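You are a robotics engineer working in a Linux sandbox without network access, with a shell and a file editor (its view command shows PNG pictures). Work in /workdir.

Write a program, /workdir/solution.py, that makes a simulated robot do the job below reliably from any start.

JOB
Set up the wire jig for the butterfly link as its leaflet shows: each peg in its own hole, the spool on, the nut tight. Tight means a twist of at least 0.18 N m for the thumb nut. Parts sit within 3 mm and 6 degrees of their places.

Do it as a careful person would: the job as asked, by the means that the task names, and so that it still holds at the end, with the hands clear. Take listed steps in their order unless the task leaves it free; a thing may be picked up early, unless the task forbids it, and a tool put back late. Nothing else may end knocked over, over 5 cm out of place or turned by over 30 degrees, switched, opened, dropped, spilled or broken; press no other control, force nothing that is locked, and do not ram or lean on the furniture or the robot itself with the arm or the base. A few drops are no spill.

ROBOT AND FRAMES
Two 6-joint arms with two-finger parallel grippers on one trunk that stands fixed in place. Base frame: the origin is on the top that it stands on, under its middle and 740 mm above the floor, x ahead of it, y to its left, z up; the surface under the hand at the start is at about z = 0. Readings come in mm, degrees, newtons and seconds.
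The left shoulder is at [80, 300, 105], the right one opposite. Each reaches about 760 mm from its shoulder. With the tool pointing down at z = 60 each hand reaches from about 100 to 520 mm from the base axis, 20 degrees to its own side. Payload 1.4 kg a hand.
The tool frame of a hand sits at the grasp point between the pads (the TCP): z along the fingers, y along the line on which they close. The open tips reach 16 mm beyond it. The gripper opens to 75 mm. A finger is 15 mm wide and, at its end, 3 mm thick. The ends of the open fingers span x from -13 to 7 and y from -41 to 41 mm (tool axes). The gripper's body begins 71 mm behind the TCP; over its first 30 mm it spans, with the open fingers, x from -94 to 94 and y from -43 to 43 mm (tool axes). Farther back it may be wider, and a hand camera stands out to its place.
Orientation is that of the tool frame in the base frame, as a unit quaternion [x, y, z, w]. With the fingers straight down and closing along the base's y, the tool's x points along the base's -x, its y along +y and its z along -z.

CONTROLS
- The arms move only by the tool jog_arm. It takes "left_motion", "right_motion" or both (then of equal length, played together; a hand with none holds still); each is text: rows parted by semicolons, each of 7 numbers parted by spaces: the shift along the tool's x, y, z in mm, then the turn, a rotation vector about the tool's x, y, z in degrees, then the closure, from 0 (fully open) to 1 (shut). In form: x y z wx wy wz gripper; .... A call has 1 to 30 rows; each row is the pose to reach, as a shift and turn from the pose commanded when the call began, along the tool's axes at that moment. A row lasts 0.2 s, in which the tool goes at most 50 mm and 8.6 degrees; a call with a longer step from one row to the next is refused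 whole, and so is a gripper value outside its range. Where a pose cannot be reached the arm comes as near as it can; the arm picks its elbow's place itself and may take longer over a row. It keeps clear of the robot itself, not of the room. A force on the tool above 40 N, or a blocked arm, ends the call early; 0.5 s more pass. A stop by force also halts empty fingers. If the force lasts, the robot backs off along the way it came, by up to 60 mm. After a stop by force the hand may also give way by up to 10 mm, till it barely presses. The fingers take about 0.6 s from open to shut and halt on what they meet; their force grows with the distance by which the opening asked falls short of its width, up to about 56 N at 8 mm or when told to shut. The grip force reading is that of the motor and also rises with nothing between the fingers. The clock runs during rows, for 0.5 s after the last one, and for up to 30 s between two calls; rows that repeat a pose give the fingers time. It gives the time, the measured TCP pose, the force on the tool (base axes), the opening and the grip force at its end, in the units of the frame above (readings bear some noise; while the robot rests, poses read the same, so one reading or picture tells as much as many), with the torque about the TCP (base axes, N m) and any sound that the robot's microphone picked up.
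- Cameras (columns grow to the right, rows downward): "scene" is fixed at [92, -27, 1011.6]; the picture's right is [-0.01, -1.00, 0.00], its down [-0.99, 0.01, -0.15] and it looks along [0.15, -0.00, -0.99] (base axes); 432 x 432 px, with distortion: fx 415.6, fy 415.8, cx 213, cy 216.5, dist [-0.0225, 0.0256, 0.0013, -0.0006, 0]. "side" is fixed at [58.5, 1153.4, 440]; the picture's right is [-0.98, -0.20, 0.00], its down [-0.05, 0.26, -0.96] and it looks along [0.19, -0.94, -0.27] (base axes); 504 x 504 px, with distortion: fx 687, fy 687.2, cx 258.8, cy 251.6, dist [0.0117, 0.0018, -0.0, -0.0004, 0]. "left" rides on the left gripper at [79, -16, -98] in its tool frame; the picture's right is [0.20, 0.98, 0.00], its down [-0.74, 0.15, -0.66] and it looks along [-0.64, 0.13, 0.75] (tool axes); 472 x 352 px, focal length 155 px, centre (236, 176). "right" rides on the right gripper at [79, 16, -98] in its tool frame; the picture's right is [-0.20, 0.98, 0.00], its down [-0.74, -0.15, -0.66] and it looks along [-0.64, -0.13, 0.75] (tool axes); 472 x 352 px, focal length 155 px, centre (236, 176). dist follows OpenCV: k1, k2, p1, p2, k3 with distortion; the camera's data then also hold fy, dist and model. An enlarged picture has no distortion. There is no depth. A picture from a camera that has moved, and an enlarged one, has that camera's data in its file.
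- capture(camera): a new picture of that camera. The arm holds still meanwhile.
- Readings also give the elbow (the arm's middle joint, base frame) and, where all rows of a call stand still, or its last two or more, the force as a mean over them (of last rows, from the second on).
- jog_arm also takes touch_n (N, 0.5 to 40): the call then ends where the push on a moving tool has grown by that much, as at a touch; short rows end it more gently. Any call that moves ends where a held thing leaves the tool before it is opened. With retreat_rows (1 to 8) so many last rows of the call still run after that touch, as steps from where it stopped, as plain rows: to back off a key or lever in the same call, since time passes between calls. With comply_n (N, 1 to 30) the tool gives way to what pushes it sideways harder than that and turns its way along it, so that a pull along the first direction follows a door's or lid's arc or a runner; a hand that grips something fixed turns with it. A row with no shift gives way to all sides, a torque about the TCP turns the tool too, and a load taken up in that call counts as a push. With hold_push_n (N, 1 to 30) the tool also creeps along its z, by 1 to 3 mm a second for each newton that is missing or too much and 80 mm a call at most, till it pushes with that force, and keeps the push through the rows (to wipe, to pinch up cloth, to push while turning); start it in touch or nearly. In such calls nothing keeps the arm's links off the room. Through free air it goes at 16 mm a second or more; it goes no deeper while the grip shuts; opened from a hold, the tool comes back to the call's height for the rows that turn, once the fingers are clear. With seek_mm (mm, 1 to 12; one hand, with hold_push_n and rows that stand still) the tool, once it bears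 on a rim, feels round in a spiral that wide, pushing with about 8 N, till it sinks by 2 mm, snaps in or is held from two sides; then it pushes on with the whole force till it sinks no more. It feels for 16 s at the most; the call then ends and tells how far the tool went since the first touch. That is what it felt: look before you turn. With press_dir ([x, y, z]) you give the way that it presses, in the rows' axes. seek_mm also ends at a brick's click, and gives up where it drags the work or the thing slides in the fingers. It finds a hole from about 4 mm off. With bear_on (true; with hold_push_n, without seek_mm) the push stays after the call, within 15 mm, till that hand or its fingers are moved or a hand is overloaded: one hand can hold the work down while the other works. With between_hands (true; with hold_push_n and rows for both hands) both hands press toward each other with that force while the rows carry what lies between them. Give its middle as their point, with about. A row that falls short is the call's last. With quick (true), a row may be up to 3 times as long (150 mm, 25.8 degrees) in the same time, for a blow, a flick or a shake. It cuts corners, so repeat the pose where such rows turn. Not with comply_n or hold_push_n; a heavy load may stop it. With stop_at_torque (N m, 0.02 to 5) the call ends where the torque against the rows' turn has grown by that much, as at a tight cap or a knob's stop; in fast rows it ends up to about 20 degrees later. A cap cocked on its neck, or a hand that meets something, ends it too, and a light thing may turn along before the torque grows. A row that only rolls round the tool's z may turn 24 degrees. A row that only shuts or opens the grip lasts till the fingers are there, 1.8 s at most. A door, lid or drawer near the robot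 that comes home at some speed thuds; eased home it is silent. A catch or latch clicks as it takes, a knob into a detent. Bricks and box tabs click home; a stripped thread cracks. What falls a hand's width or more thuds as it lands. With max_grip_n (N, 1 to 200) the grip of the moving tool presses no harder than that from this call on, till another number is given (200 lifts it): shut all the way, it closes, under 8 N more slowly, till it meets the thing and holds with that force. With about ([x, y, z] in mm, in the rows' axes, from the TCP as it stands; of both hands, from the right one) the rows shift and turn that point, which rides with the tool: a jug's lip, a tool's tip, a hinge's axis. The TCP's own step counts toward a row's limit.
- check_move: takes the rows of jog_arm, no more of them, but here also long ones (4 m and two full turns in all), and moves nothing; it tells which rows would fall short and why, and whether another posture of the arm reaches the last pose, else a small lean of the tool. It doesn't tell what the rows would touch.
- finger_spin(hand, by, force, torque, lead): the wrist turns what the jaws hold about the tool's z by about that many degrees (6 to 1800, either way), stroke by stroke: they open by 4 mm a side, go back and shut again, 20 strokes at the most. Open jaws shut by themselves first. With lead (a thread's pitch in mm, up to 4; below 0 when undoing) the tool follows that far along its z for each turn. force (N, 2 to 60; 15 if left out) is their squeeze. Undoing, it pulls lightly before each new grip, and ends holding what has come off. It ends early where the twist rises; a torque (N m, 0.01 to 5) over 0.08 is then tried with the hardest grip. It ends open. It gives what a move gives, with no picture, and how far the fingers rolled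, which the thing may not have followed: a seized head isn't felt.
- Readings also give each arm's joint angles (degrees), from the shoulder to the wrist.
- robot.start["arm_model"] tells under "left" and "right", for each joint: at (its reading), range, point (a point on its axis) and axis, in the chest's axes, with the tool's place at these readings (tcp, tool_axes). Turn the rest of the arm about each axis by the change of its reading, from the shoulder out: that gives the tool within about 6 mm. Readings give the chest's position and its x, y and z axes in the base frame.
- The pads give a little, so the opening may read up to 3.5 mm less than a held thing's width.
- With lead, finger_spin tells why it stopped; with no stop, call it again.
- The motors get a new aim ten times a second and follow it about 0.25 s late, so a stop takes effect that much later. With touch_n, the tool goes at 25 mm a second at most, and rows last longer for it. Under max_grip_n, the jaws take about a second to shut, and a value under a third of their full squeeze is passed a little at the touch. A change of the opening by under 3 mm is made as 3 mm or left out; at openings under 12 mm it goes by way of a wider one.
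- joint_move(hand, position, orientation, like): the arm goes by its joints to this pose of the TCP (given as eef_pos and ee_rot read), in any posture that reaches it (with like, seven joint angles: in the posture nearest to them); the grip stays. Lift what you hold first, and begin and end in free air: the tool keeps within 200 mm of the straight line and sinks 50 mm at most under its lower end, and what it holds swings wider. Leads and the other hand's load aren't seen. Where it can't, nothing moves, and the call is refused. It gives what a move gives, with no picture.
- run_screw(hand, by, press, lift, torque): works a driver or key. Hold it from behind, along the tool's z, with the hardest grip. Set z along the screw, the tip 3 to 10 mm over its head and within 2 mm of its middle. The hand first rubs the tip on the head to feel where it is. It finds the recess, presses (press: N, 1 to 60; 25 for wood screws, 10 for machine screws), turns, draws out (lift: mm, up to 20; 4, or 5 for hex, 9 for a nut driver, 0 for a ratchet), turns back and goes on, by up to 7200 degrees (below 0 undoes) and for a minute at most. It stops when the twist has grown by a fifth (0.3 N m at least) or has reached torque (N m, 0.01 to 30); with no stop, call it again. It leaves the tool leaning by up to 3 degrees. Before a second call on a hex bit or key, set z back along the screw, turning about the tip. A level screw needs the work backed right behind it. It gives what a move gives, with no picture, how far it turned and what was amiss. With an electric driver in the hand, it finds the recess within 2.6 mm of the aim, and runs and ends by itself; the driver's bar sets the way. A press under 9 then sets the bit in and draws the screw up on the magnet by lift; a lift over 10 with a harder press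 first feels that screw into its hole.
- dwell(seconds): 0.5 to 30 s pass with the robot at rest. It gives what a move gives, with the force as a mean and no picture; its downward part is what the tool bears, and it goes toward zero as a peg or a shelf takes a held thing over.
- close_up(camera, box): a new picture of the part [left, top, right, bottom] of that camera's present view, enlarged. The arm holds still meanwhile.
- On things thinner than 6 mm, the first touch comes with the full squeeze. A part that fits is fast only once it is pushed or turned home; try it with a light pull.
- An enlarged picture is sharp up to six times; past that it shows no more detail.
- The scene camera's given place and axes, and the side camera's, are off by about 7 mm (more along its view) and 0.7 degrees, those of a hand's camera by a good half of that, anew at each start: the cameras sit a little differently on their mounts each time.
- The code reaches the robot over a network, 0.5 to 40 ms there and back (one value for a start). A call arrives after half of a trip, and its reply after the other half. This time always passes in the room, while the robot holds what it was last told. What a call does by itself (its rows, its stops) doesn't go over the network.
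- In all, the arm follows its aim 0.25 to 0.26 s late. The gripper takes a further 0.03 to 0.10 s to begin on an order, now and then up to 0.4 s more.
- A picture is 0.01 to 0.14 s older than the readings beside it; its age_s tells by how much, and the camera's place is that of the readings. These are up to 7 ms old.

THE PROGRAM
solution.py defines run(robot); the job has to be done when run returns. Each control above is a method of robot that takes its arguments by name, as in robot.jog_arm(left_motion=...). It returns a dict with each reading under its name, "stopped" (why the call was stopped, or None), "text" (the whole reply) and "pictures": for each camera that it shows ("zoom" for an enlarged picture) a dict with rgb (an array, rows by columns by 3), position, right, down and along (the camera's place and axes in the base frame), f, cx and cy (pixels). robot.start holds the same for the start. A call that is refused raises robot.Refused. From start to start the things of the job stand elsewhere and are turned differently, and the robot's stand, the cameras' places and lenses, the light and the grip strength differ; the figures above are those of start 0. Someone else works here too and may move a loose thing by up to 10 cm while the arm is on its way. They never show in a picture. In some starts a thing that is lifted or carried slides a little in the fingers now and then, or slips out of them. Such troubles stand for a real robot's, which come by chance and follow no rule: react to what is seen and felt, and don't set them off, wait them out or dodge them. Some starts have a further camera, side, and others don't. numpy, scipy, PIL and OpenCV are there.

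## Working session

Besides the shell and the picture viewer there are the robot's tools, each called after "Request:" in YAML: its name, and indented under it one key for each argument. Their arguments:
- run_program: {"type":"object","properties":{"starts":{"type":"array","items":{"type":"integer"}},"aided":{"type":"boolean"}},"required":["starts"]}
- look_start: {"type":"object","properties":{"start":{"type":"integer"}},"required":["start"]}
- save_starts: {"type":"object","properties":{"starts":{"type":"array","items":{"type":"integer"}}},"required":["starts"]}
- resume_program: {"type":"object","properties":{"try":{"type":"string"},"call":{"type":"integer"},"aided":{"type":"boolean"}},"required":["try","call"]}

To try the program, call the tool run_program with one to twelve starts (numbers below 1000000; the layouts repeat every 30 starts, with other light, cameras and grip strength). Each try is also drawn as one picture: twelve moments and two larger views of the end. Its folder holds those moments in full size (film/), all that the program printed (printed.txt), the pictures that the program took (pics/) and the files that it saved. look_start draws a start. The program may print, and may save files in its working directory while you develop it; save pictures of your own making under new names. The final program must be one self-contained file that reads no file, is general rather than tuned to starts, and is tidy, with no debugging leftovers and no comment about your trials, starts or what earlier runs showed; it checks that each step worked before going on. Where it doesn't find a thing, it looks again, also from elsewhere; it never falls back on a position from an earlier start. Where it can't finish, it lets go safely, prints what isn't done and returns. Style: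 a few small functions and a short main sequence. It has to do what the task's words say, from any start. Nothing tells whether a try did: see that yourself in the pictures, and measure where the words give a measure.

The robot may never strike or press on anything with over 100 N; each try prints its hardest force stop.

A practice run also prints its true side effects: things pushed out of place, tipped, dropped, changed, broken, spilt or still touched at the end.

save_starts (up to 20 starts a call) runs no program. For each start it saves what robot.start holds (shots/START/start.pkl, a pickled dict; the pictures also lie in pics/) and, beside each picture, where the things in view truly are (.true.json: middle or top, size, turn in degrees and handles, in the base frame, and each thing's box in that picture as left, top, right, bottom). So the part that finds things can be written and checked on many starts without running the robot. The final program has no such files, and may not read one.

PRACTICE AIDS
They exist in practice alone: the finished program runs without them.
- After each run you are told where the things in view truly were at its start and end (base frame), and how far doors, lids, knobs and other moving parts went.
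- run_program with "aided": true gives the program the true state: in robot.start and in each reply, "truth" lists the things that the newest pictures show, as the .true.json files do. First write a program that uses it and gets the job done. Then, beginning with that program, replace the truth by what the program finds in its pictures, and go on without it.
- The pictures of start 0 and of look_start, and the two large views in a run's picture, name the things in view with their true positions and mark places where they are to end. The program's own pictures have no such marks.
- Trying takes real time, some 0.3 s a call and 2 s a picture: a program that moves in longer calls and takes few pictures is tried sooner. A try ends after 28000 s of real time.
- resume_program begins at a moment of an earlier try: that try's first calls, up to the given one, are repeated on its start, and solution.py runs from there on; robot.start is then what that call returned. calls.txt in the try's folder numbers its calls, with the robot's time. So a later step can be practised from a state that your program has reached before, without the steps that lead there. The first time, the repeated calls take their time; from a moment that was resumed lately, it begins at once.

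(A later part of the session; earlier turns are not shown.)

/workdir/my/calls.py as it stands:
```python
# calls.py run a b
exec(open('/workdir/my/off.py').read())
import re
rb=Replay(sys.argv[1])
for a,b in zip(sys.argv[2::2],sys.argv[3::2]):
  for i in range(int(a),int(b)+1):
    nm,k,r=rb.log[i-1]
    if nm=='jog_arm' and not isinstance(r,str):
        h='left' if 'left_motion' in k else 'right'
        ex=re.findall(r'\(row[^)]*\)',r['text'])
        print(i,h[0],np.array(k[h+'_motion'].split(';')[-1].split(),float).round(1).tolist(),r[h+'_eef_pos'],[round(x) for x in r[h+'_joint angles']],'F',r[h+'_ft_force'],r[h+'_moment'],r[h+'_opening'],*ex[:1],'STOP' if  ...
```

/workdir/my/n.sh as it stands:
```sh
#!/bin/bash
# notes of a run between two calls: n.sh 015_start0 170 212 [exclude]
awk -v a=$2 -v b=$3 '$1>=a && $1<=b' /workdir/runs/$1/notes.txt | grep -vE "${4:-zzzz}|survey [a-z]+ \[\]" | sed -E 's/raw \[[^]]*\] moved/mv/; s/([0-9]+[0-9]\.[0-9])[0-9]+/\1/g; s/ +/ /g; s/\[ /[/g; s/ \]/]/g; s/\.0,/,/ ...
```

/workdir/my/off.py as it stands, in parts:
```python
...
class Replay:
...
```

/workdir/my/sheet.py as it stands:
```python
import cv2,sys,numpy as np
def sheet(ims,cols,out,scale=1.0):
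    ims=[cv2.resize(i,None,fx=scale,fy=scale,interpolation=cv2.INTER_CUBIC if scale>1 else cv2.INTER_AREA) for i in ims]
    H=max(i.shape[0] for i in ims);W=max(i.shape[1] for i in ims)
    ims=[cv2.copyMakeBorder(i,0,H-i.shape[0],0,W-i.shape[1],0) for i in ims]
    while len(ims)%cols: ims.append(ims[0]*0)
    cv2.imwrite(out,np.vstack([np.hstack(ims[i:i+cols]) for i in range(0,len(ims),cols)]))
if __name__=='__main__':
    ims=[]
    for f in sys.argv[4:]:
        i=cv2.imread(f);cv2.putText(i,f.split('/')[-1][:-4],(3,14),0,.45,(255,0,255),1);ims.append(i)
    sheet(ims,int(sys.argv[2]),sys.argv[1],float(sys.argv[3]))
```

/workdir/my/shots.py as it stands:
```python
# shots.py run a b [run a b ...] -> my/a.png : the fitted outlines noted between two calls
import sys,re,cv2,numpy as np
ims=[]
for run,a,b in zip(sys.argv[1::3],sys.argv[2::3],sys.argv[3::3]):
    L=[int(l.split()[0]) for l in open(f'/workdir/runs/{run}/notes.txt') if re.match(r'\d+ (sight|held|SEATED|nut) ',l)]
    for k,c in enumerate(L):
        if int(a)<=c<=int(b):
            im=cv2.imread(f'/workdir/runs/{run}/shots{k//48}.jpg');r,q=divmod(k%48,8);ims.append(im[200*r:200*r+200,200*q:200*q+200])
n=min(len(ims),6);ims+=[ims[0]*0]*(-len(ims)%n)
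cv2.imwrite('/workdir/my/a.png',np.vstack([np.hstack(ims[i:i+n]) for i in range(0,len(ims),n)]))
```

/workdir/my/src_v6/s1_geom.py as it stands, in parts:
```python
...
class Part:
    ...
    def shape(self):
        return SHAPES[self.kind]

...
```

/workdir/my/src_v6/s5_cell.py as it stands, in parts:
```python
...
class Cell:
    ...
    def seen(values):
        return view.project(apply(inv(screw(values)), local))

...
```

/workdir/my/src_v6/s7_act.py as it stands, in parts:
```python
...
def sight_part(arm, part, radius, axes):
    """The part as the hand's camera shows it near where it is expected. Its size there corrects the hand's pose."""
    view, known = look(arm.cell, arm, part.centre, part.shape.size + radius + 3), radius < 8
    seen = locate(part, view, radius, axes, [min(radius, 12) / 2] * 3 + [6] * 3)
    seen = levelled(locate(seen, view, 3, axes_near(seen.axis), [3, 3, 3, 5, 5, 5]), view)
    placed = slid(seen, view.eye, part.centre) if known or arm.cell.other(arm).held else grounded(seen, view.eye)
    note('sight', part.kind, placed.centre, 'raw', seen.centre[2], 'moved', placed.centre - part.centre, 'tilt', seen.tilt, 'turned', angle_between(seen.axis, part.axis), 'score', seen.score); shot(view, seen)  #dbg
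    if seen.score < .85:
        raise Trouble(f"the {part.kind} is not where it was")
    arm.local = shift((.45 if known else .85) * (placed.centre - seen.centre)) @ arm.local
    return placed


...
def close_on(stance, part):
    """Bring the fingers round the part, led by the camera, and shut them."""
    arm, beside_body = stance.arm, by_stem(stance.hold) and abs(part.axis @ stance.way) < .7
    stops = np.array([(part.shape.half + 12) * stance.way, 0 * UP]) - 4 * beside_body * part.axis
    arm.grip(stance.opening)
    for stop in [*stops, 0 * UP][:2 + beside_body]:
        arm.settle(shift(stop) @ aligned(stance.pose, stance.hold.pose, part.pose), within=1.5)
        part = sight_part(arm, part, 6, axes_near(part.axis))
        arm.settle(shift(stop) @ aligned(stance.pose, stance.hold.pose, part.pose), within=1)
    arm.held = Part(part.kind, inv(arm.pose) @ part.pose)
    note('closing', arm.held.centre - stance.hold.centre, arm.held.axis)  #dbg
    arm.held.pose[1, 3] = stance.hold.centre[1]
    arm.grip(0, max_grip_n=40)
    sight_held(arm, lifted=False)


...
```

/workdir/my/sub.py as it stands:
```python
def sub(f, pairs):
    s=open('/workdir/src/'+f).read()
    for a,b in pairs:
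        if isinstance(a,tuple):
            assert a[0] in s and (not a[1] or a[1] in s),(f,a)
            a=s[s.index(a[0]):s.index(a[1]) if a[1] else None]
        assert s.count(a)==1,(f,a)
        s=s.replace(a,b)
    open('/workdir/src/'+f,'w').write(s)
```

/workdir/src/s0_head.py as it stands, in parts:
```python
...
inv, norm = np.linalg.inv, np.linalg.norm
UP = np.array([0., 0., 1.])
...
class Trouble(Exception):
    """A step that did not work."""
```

```bash
cd /workdir && my/n.sh 027_start43 190 480 'down|jig|still|survey [rsync]' | cut -c1-210 | head -70
```

```text
200 survey blue [([119,-40,20.0],68,1.06),([-45,-115,10.0],68,0.65)]
220 SEATED blue [8.05 1.11 19.6] 1.08 -0.22
220 plan blue [-44.5 -115.1 10.] 68 right cost 17.2 1.21 hold [0.5 0 12.] [-1 0 0.] open 26.8 [77.8 23.9 88.6 54.9 110.2 67.8]
225 sight blue [-44.2 -112.6 7.] raw 8.72 moved [0.35 2.57 -3.] tilt 89.9 turned 22.6 score 1.48
225 plan blue [-44.2 -112.6 7.] 90 left cost 11.0 1.87 hold [18.4 0 12.5] [1 -0 -0.] open 19.0 [75.6 -4.37 123.3 59.9 89.9 -91.6]
231 sight blue [-45.8 -115.4 7.] raw 6.76 moved [-1.65 -2.79 0.] tilt 89.9 turned 0.39 score 1.33
234 sight blue [-46.2 -116.4 7.38] raw 7.47 moved [-0.39 -1.07 0.38] tilt 89.9 turned 0.22 score 1.57
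240 sight blue [-46.3 -116.8 7.52] raw 7.48 moved [-0.07 -0.33 0.15] tilt 89.9 turned 0.24 score 1.54
244 sight blue [-46.3 -115.8 7.03] raw 7.52 moved [-0.02 0.98 -0.5] tilt 90.0 turned 0.29 score 1.56
245 closing [0.18 0.85 -0.06] [1 0.01 0.]
247 held [19.1 0.25 12.2] mv [0.54 0.25 -0.17] axis [1 0.01 -0.] turned 0.27 score 1.41 open 4.80
249 held [19.1 0.21 12.2] mv [0.02 -0.04 0.] axis [1 0.01 -0.01] turned 0.61 score 1.54 open 4.80
249 meeting 0.94 39.1 [52.1 -70.1 178.6] [0.68 -0.19 0.71] [56.7 -27.1 116.9 43.8 72.4 -75.9] [30.1 8.93 104.7 71.3 42.4 99.9]
250 TROUBLE stopped in row 10 (left hand): the held thing left the tool; the commanded pose is now the measured one
264 survey blue [([119,-40,20.0],67,1.06),([-62,-139,7.0],90,0.98)]
282 SEATED blue [6.75 0.77 22.6] 14.7 -0.13
282 plan blue [-62.2 -138.5 7.] 90 left cost 10.7 1.64 hold [18.4 0 12.5] [1 -0 -0.] open 19.0 [77.6 -0.19 119.3 59.7 89.8 -49.3]
285 sight blue [-63.0 -138.5 7.] raw 6.87 moved [-0.84 0.02 0.] tilt 89.9 turned 1.23 score 1.35
289 sight blue [-63.4 -138.5 6.85] raw 7.37 moved [-0.42 -0.08 -0.15] tilt 89.9 turned 0.15 score 1.52
293 sight blue [-63.4 -139.4 7.09] raw 6.99 moved [0.04 -0.86 0.23] tilt 89.9 turned 0.30 score 1.62
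300 sight blue [-63.8 -138.3 6.6] raw 7.41 moved [-0.39 1.13 -0.48] tilt 89.9 turned 0.35 score 1.58
301 closing [0.49 0.14 0.54] [1 -0 -0.]
303 held [18.8 0.13 12.9] mv [-0.11 0.13 -0.13] axis [1 -0 -0.01] turned 0.71 score 1.44 open 4.80
305 held [18.8 0.14 12.7] mv [0.06 0.01 -0.14] axis [1 -0.01 -0.02] turned 0.38 score 1.48 open 4.80
305 meeting 0.84 38.6 [50.3 -73.3 178.5] [0.54 -0.46 0.71] [76.7 -26.5 118.9 40.4 103.8 -63.4] [30.9 10.4 100.8 69.8 45.8 85.0]
308 held [18.8 0.07 12.7] mv [0.02 -0.07 0.01] axis [1 -0.01 -0.02] turned 0.17 score 1.68 open 4.80
312 sight blue [41.9 -65.6 170.3] raw 172.4 moved [-0.46 3.06 2.01] tilt 48.5 turned 3.07 score 1.56
319 sight blue [41.9 -66.2 170.2] raw 169.6 moved [-0.04 -0.64 -0.09] tilt 47.1 turned 2.89 score 1.53
330 sight blue [42.1 -66.3 169.8] raw 169.6 moved [0.19 -0.08 -0.44] tilt 46.8 turned 0.45 score 1.60
331 closing [-0.05 0.65 0.28] [-0 0 -1.]
333 held [0.67 -0.02 12.4] mv [0.22 -0.02 0.2] axis [0 -0 -1.] turned 0.43 score 0.75 open 12.5
338 held [0.36 -0.15 12.9] mv [-0.31 -0.14 0.47] axis [-0.01 -0.01 -1.] turned 0.50 score 0.85 open 12.5
356 held [0.07 -0.29 13.3] mv [-0.29 -0.14 0.36] axis [-0.03 -0.03 -1.] turned 1.59 score 0.78 open 12.5
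356 gap [0.28 0.55 -0.15] [2.66 -0.52 1.]
360 SEATED blue [-0.23 0.2 -0.11] 0.75 1.36
360 plan blue [118.5 -39.8 20.] 67 left cost 30.8 13.0 hold [0.76 -0 13.9] [0.87 -0 -0.5] open 26.8 [61.3 39.0 62.4 70.3 86.9 -22.7]
366 sight blue [119.1 -41.0 20.5] raw 23.7 moved [0.56 -1.11 0.5] tilt 65.8 turned 1.81 score 1.08
369 sight blue [119.7 -43.2 20.7] raw 21.0 moved [0.68 -2.23 0.23] tilt 65.7 turned 0.25 score 1.05
375 sight blue [119.6 -43.5 20.6] raw 19.8 moved [-0.11 -0.28 -0.13] tilt 65.7 turned 0.03 score 0.79
375 TROUBLE the blue is not where it was
390 survey blue [([119,-40,20.0],68,1.06)]
410 SEATED blue [-7.44 -6.15 2.55] 0.51 -0.26
410 plan blue [118.5 -39.9 20.] 68 left cost 33.8 16.0 hold [0.78 0 13.9] [0.87 0 -0.5] open 26.8 [61.2 38.6 63.2 69.6 86.8 -22.6]
415 sight blue [119.2 -40.7 20.5] raw 24.1 moved [0.67 -0.82 0.5] tilt 65.6 turned 2.39 score 1.16
419 sight blue [119.0 -41.5 20.2] raw 20.2 moved [-0.18 -0.77 -0.23] tilt 65.7 turned 0.23 score 1.11
425 TOUCH [4.44 1.6 -7.92] [0.97 -0.32 14.1] -1.20
426 TROUBLE the left hand did not get there
441 survey blue [([119,-40,20.0],68,1.06)]
461 SEATED blue [-7.1 -5.86 9.71] 13.7 -0.12
461 plan blue [118.5 -39.9 20.] 68 right cost 37.0 20.4 hold [0.5 0 12.] [-0.98 0 0.17] open 26.8 [39.0 -3.92 121.8 39.1 62.6 -51.0]
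464 sight blue [117.6 -42.5 18.5] raw 21.7 moved [-0.88 -2.67 -1.5] tilt 77.8 turned 10.1 score 0.96
464 plan blue [117.6 -42.5 18.5] 78 right cost 36.2 19.0 hold [2.65 0 15.3] [-0.94 0 0.34] open 26.8 [48.4 -17.7 135.8 24.6 76.4 -43.2]
467 sight blue [118.0 -43.0 19.5] raw 22.1 moved [0.36 -0.51 1.] tilt 68.2 turned 9.60 score 1.14
470 sight blue [118.4 -42.7 18.6] raw 18.3 moved [0.43 0.32 -0.86] tilt 66.9 turned 1.27 score 1.00
478 sight blue [118.2 -43.3 18.7] raw 18.8 moved [-0.18 -0.58 0.06] tilt 66.8 turned 0.25 score 0.73
478 TROUBLE the blue is not where it was
```

```bash
cd /workdir && my/n.sh 027_start43 479 760 'down|jig|still|survey|SEATED' | cut -c1-190 | head -48; my/n.sh 027_start43 100 190 'down|jig|still|survey|SEATED' | cut -c1-190 | tail -12; python3 my/shots.py 027_start43 361 376 027_start43 462 478 027_start43 600 700
```

```text
511 plan blue [118.5 -39.9 20.] 68 left cost 37.3 20.7 hold [-0.56 -0 15.8] [0.98 0 -0.17] open 21.8 [76.3 50.0 53.2 82.5 120.2 -14.3]
516 sight blue [119.3 -37.6 20.5] raw 26.0 moved [0.83 2.24 0.5] tilt 66.0 turned 1.81 score 1.24
522 sight blue [119.4 -38.0 20.2] raw 20.2 moved [0.03 -0.41 -0.22] tilt 66.3 turned 0.57 score 1.22
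524 TOUCH [2.98 4.74 -11.8] [0.61 -1.68 3.8] -0.90
525 TROUBLE the left hand did not get there
560 plan blue [118.5 -39.9 20.] 68 right cost 40.0 23.4 hold [0.5 0 12.] [-0.98 0 0.17] open 26.8 [39.1 -3.81 121.6 39.2 62.7 -51.0]
563 sight blue [120.2 -42.8 20.] raw 19.6 moved [1.72 -2.98 0.] tilt 67.0 turned 1.21 score 1.09
567 sight blue [119.9 -45.0 20.1] raw 19.8 moved [-0.28 -2.18 0.12] tilt 66.9 turned 0.29 score 1.01
573 sight blue [119.9 -45.4 20.2] raw 19.9 moved [-0.09 -0.42 0.11] tilt 66.6 turned 0.69 score 0.76
573 TROUBLE the blue is not where it was
608 plan blue [118.5 -39.8 20.] 68 left cost 40.1 23.5 hold [-0.56 0 15.8] [0.98 0 -0.17] open 21.8 [76.3 50.0 53.3 82.4 120.2 -14.2]
613 sight blue [119.2 -37.4 20.] raw 24.8 moved [0.68 2.46 0.] tilt 66.1 turned 1.72 score 1.19
616 sight blue [119.2 -38.0 19.6] raw 20.2 moved [0.07 -0.64 -0.34] tilt 66.3 turned 0.40 score 1.19
623 TOUCH [3.04 5.05 -13.0] [-3.27 -0.42 -0.8] 0.10
624 TROUBLE the left hand did not get there
730 plan blue [119.5 -40.1 20.] 67 right cost 38.9 21.1 hold [-3.26 0 13.9] [-0.87 -0 -0.5] open 26.8 [55.8 19.4 94.1 67.9 94.1 -38.5]
733 sight blue [120.9 -44.0 19.5] raw 23.6 moved [1.39 -3.92 -0.5] tilt 68.5 turned 1.52 score 1.16
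738 sight blue [120.9 -44.2 19.4] raw 19.8 moved [0.03 -0.15 -0.03] tilt 66.1 turned 2.41 score 1.27
744 sight blue [121.5 -43.8 19.1] raw 16.6 moved [0.64 0.4 -0.32] tilt 69.3 turned 3.16 score 1.09
748 closing [-0.63 -0.66 -0.19] [-0.87 -0 -0.49]
750 held [-4.37 0.1 13.7] mv [-0.48 0.1 -0.05] axis [-0.87 -0 -0.5] turned 0.48 score 0.51 open 12.8
751 lay [85 125 17.] [0.87 0.5 0.] 2.21
134 held [0.3 -0.13 11.8] mv [-0.32 -0.13 0.08] axis [-0 0 -1.] turned 0.02 score 0.79 open 12.5
137 held [0.09 -0.2 12.0] mv [-0.22 -0.07 0.24] axis [-0.01 -0.01 -1.] turned 0.91 score 0.78 open 12.5
158 held [0.04 -0.13 12.0] mv [-0.05 0.07 -0.] axis [0 -0 -1.] turned 1.03 score 0.75 open 12.5
158 gap [0.28 0.25 0.05] [1.68 -2.82 2.6]
162 plan blue [-24.3 103.8 30.] 0 left cost 1.05 0.43 hold [0.5 0 12.] [-0 0 -1.] open 26.8 [26.5 33.0 71.1 74.3 89.7 62.6]
167 sight blue [-23.7 102.4 30.] raw 28.6 moved [0.6 -1.36 0.] tilt 0.09 turned 0.09 score 1.83
174 sight blue [-23.9 102.2 30.] raw 31.3 moved [-0.23 -0.21 0.] tilt 0.18 turned 0.10 score 1.88
180 sight blue [-23.4 101.8 29.5] raw 29.2 moved [0.54 -0.46 -0.51] tilt 0.20 turned 0.01 score 1.84
181 closing [0.6 -0.23 -0.49] [0 0 -1.]
183 held [0.99 0.16 11.5] mv [-0.1 0.16 0.] axis [-0 0 -1.] turned 0.31 score 0.96 open 12.8
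185 TROUBLE the blue is not in the fingers
186 TROUBLE stopped in row 1 (left hand): the held thing left the tool; the commanded pose is now the measured one
```

View /workdir/my/a.png

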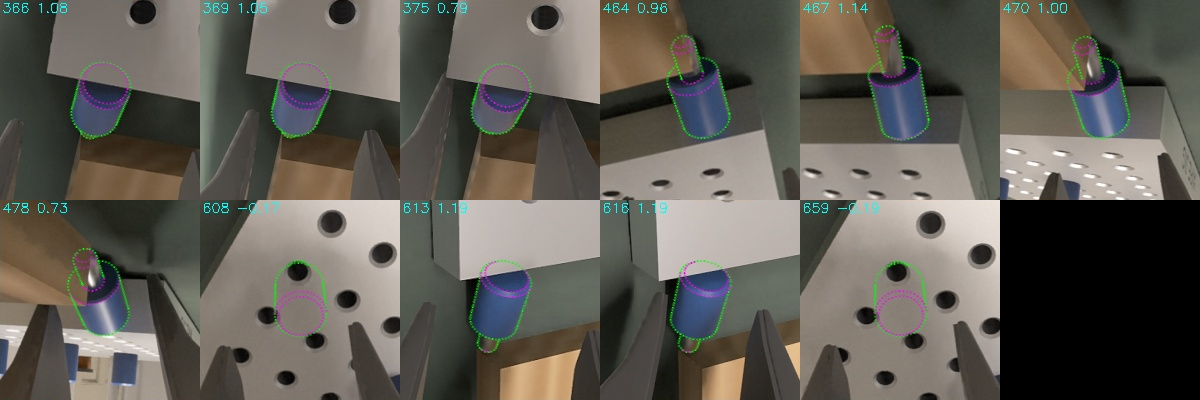

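```bash
cd /workdir && python3 my/calls.py 027_start43 416 426 614 624 | cut -c1-200; python3 - <<'EOF'
exec(open('/workdir/my/off.py').read())
rb=Replay('027_start43')
for i in (425,623): print(rb.log[i-1][2]['stopped'])
EOF
```

```text
416 l [0.0, 0.0, 0.0, 0.0, 0.0, 0.0, 0.6] [274.6, -76.5, 79.6] [61, 39, 0, 62, 71, 87, -22] F [0.0, -1.0, 0.9] [-0.02, 0.02, 0.0] 27.0 
417 l [4.8, -1.6, 19.0, -0.2, 2.4, 0.1, 0.6] [271.2, -76.1, 62.1] [62, 41, 0, 63, 70, 87, -22] F [-0.6, 1.5, 0.7] [0.0, 0.01, -0.01] 27.0 
418 l [0.8, 1.3, 1.3, 0.0, 0.0, 0.0, 0.6] [273.0, -76.0, 60.7] [62, 41, 0, 63, 70, 87, -22] F [-0.3, 1.3, -0.1] [0.01, 0.05, -0.02] 27.0 
420 l [1.0, -0.4, 0.5, 0.0, 0.0, 0.0, 0.6] [272.7, -75.3, 58.5] [62, 41, 0, 64, 69, 87, -22] F [-0.1, -1.4, -0.1] [0.0, 0.0, -0.01] 27.0 
421 l [0.3, -0.2, -0.9, 0.0, 0.0, 0.0, 0.6] [273.0, -75.3, 58.7] [62, 41, 0, 64, 69, 87, -22] F [-0.1, 0.6, -0.2] [-0.01, 0.0, 0.0] 27.0 
422 l [0.3, -0.4, -0.8, 0.0, 0.0, 0.0, 0.6] [273.0, -75.3, 58.7] [62, 41, 0, 64, 69, 87, -22] F [-0.8, 2.8, -0.4] [-0.01, 0.02, 0.04] 27.0 
423 l [0.3, -0.4, -0.8, 0.0, 0.0, 0.0, 0.6] [273.0, -75.8, 59.4] [62, 41, 0, 63, 69, 87, -22] F [1.7, -2.2, 0.6] [0.01, 0.03, -0.01] 27.0 
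424 l [0.7, -0.4, -0.3, 0.0, 0.0, 0.0, 0.6] [271.6, -74.8, 59.4] [62, 40, 0, 64, 69, 87, -22] F [1.4, -2.5, -0.1] [0.0, 0.01, 0.02] 27.0 
425 l [2.3, 0.7, 20.5, -0.7, 0.2, -0.1, 0.6] [270.1, -70.9, 46.7] [62, 40, 0, 68, 66, 88, -22] F [-0.2, -1.0, 14.1] [0.09, 0.13, -0.02] 26.8 
426 l [-0.2, 0.0, -2.0, 0.0, 0.0, 0.0, 0.6] [269.8, -71.3, 47.1] [62, 40, 0, 68, 66, 88, -22] F [-1.1, 3.5, 6.9] [0.04, 0.06, -0.01] 26.8 
614 l [0.0, 0.0, 0.0, 0.0, 0.0, 0.0, 0.7] [249.0, -75.8, 71.3] [76, 50, 0, 54, 82, 120, -14] F [0.6, 2.0, 0.5] [-0.01, 0.01, 0.0] 22.0 
615 l [-4.8, -0.6, 15.4, 0.2, 1.6, 1.0, 0.7] [256.0, -78.1, 56.3] [76, 53, 0, 52, 82, 121, -15] F [-0.8, 3.4, -0.5] [-0.04, 0.01, 0.02] 22.0 
617 l [0.5, -0.4, -0.3, 0.0, 0.0, 0.0, 0.7] [255.9, -78.1, 56.3] [76, 53, 0, 52, 82, 121, -15] F [-0.2, 1.0, 0.3] [0.0, 0.01, 0.04] 22.0 
618 l [0.5, -0.3, -0.3, 0.0, 0.0, 0.0, 0.7] [255.0, -75.0, 54.0] [76, 53, 0, 52, 82, 121, -15] F [0.1, 1.7, -0.3] [-0.02, 0.0, 0.02] 22.0 
619 l [-0.9, 0.8, -1.5, 0.0, 0.0, 0.0, 0.7] [256.1, -78.5, 57.5] [76, 53, 0, 51, 83, 121, -15] F [-0.6, 3.3, 0.3] [-0.01, 0.01, 0.02] 22.0 
620 l [0.6, -0.7, 0.2, 0.0, 0.0, 0.0, 0.7] [255.9, -77.5, 56.2] [76, 53, 0, 52, 83, 121, -15] F [-0.3, 3.4, 0.5] [-0.03, 0.01, 0.01] 22.0 
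621 l [0.2, -0.3, -0.4, 0.0, 0.0, 0.0, 0.7] [255.3, -76.4, 56.1] [76, 53, 0, 52, 82, 121, -15] F [0.0, -1.8, 0.9] [-0.02, 0.01, 0.01] 22.0 
622 l [-0.4, 0.1, -0.5, 0.0, 0.0, 0.0, 0.7] [255.4, -77.1, 56.2] [76, 53, 0, 52, 83, 121, -15] F [-0.9, 1.8, -0.5] [-0.01, 0.0, 0.05] 22.0 
623 l [-5.9, 0.2, 19.5, -0.0, -0.4, -0.1, 0.7] [259.3, -75.9, 51.2] [75, 53, 0, 54, 81, 121, -16] F [-0.8, 3.2, -0.8] [0.0, 0.01, -0.03] 22.0 STOP
624 l [0.5, 0.9, -1.7, 0.0, 0.0, 0.0, 0.7] [259.5, -77.1, 53.3] [75, 53, 0, 53, 81, 121, -16] F [-0.4, 3.6, -1.0] [-0.01, -0.01, 0.0] 22.0 
None
stopped in row 4 (left hand): the force on the tool changed by as much as was asked; the commanded pose now lies on the row's line, as far along as the tool got
```

```bash
cd /workdir && python3 - <<'EOF'
exec(open('my/sub.py').read())
sub('s7_act.py',[
('''    if seen.score < .85:
        raise Trouble(f"the {part.kind} is not where it was")
''','''    if seen.score < (.6 if known and norm(placed.centre - part.centre) < 2.5 else .85):
        raise Trouble(f"the {part.kind} is not where it was")
'''),
('''    """Bring the fingers round the part, led by the camera, and shut them."""
''','''    """Bring the fingers round the part, led by the camera and in more stages where it is tight, and shut them."""
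'''),
('''    stops = np.array([(part.shape.half + 12) * stance.way, 0 * UP]) - 4 * beside_body * part.axis
''','''    stages = [1, .6, .3, 0] if stance.cost > 4 else [1, 0]
    stops = [stage * (part.shape.half + 12) * stance.way - 4 * beside_body * part.axis for stage in stages]
'''),
('''    for stop in [*stops, 0 * UP][:2 + beside_body]:
''','''    for stop in stops + [0 * UP] * int(beside_body):
''')])
EOF
my/build.sh
```

```text
(no output)
```

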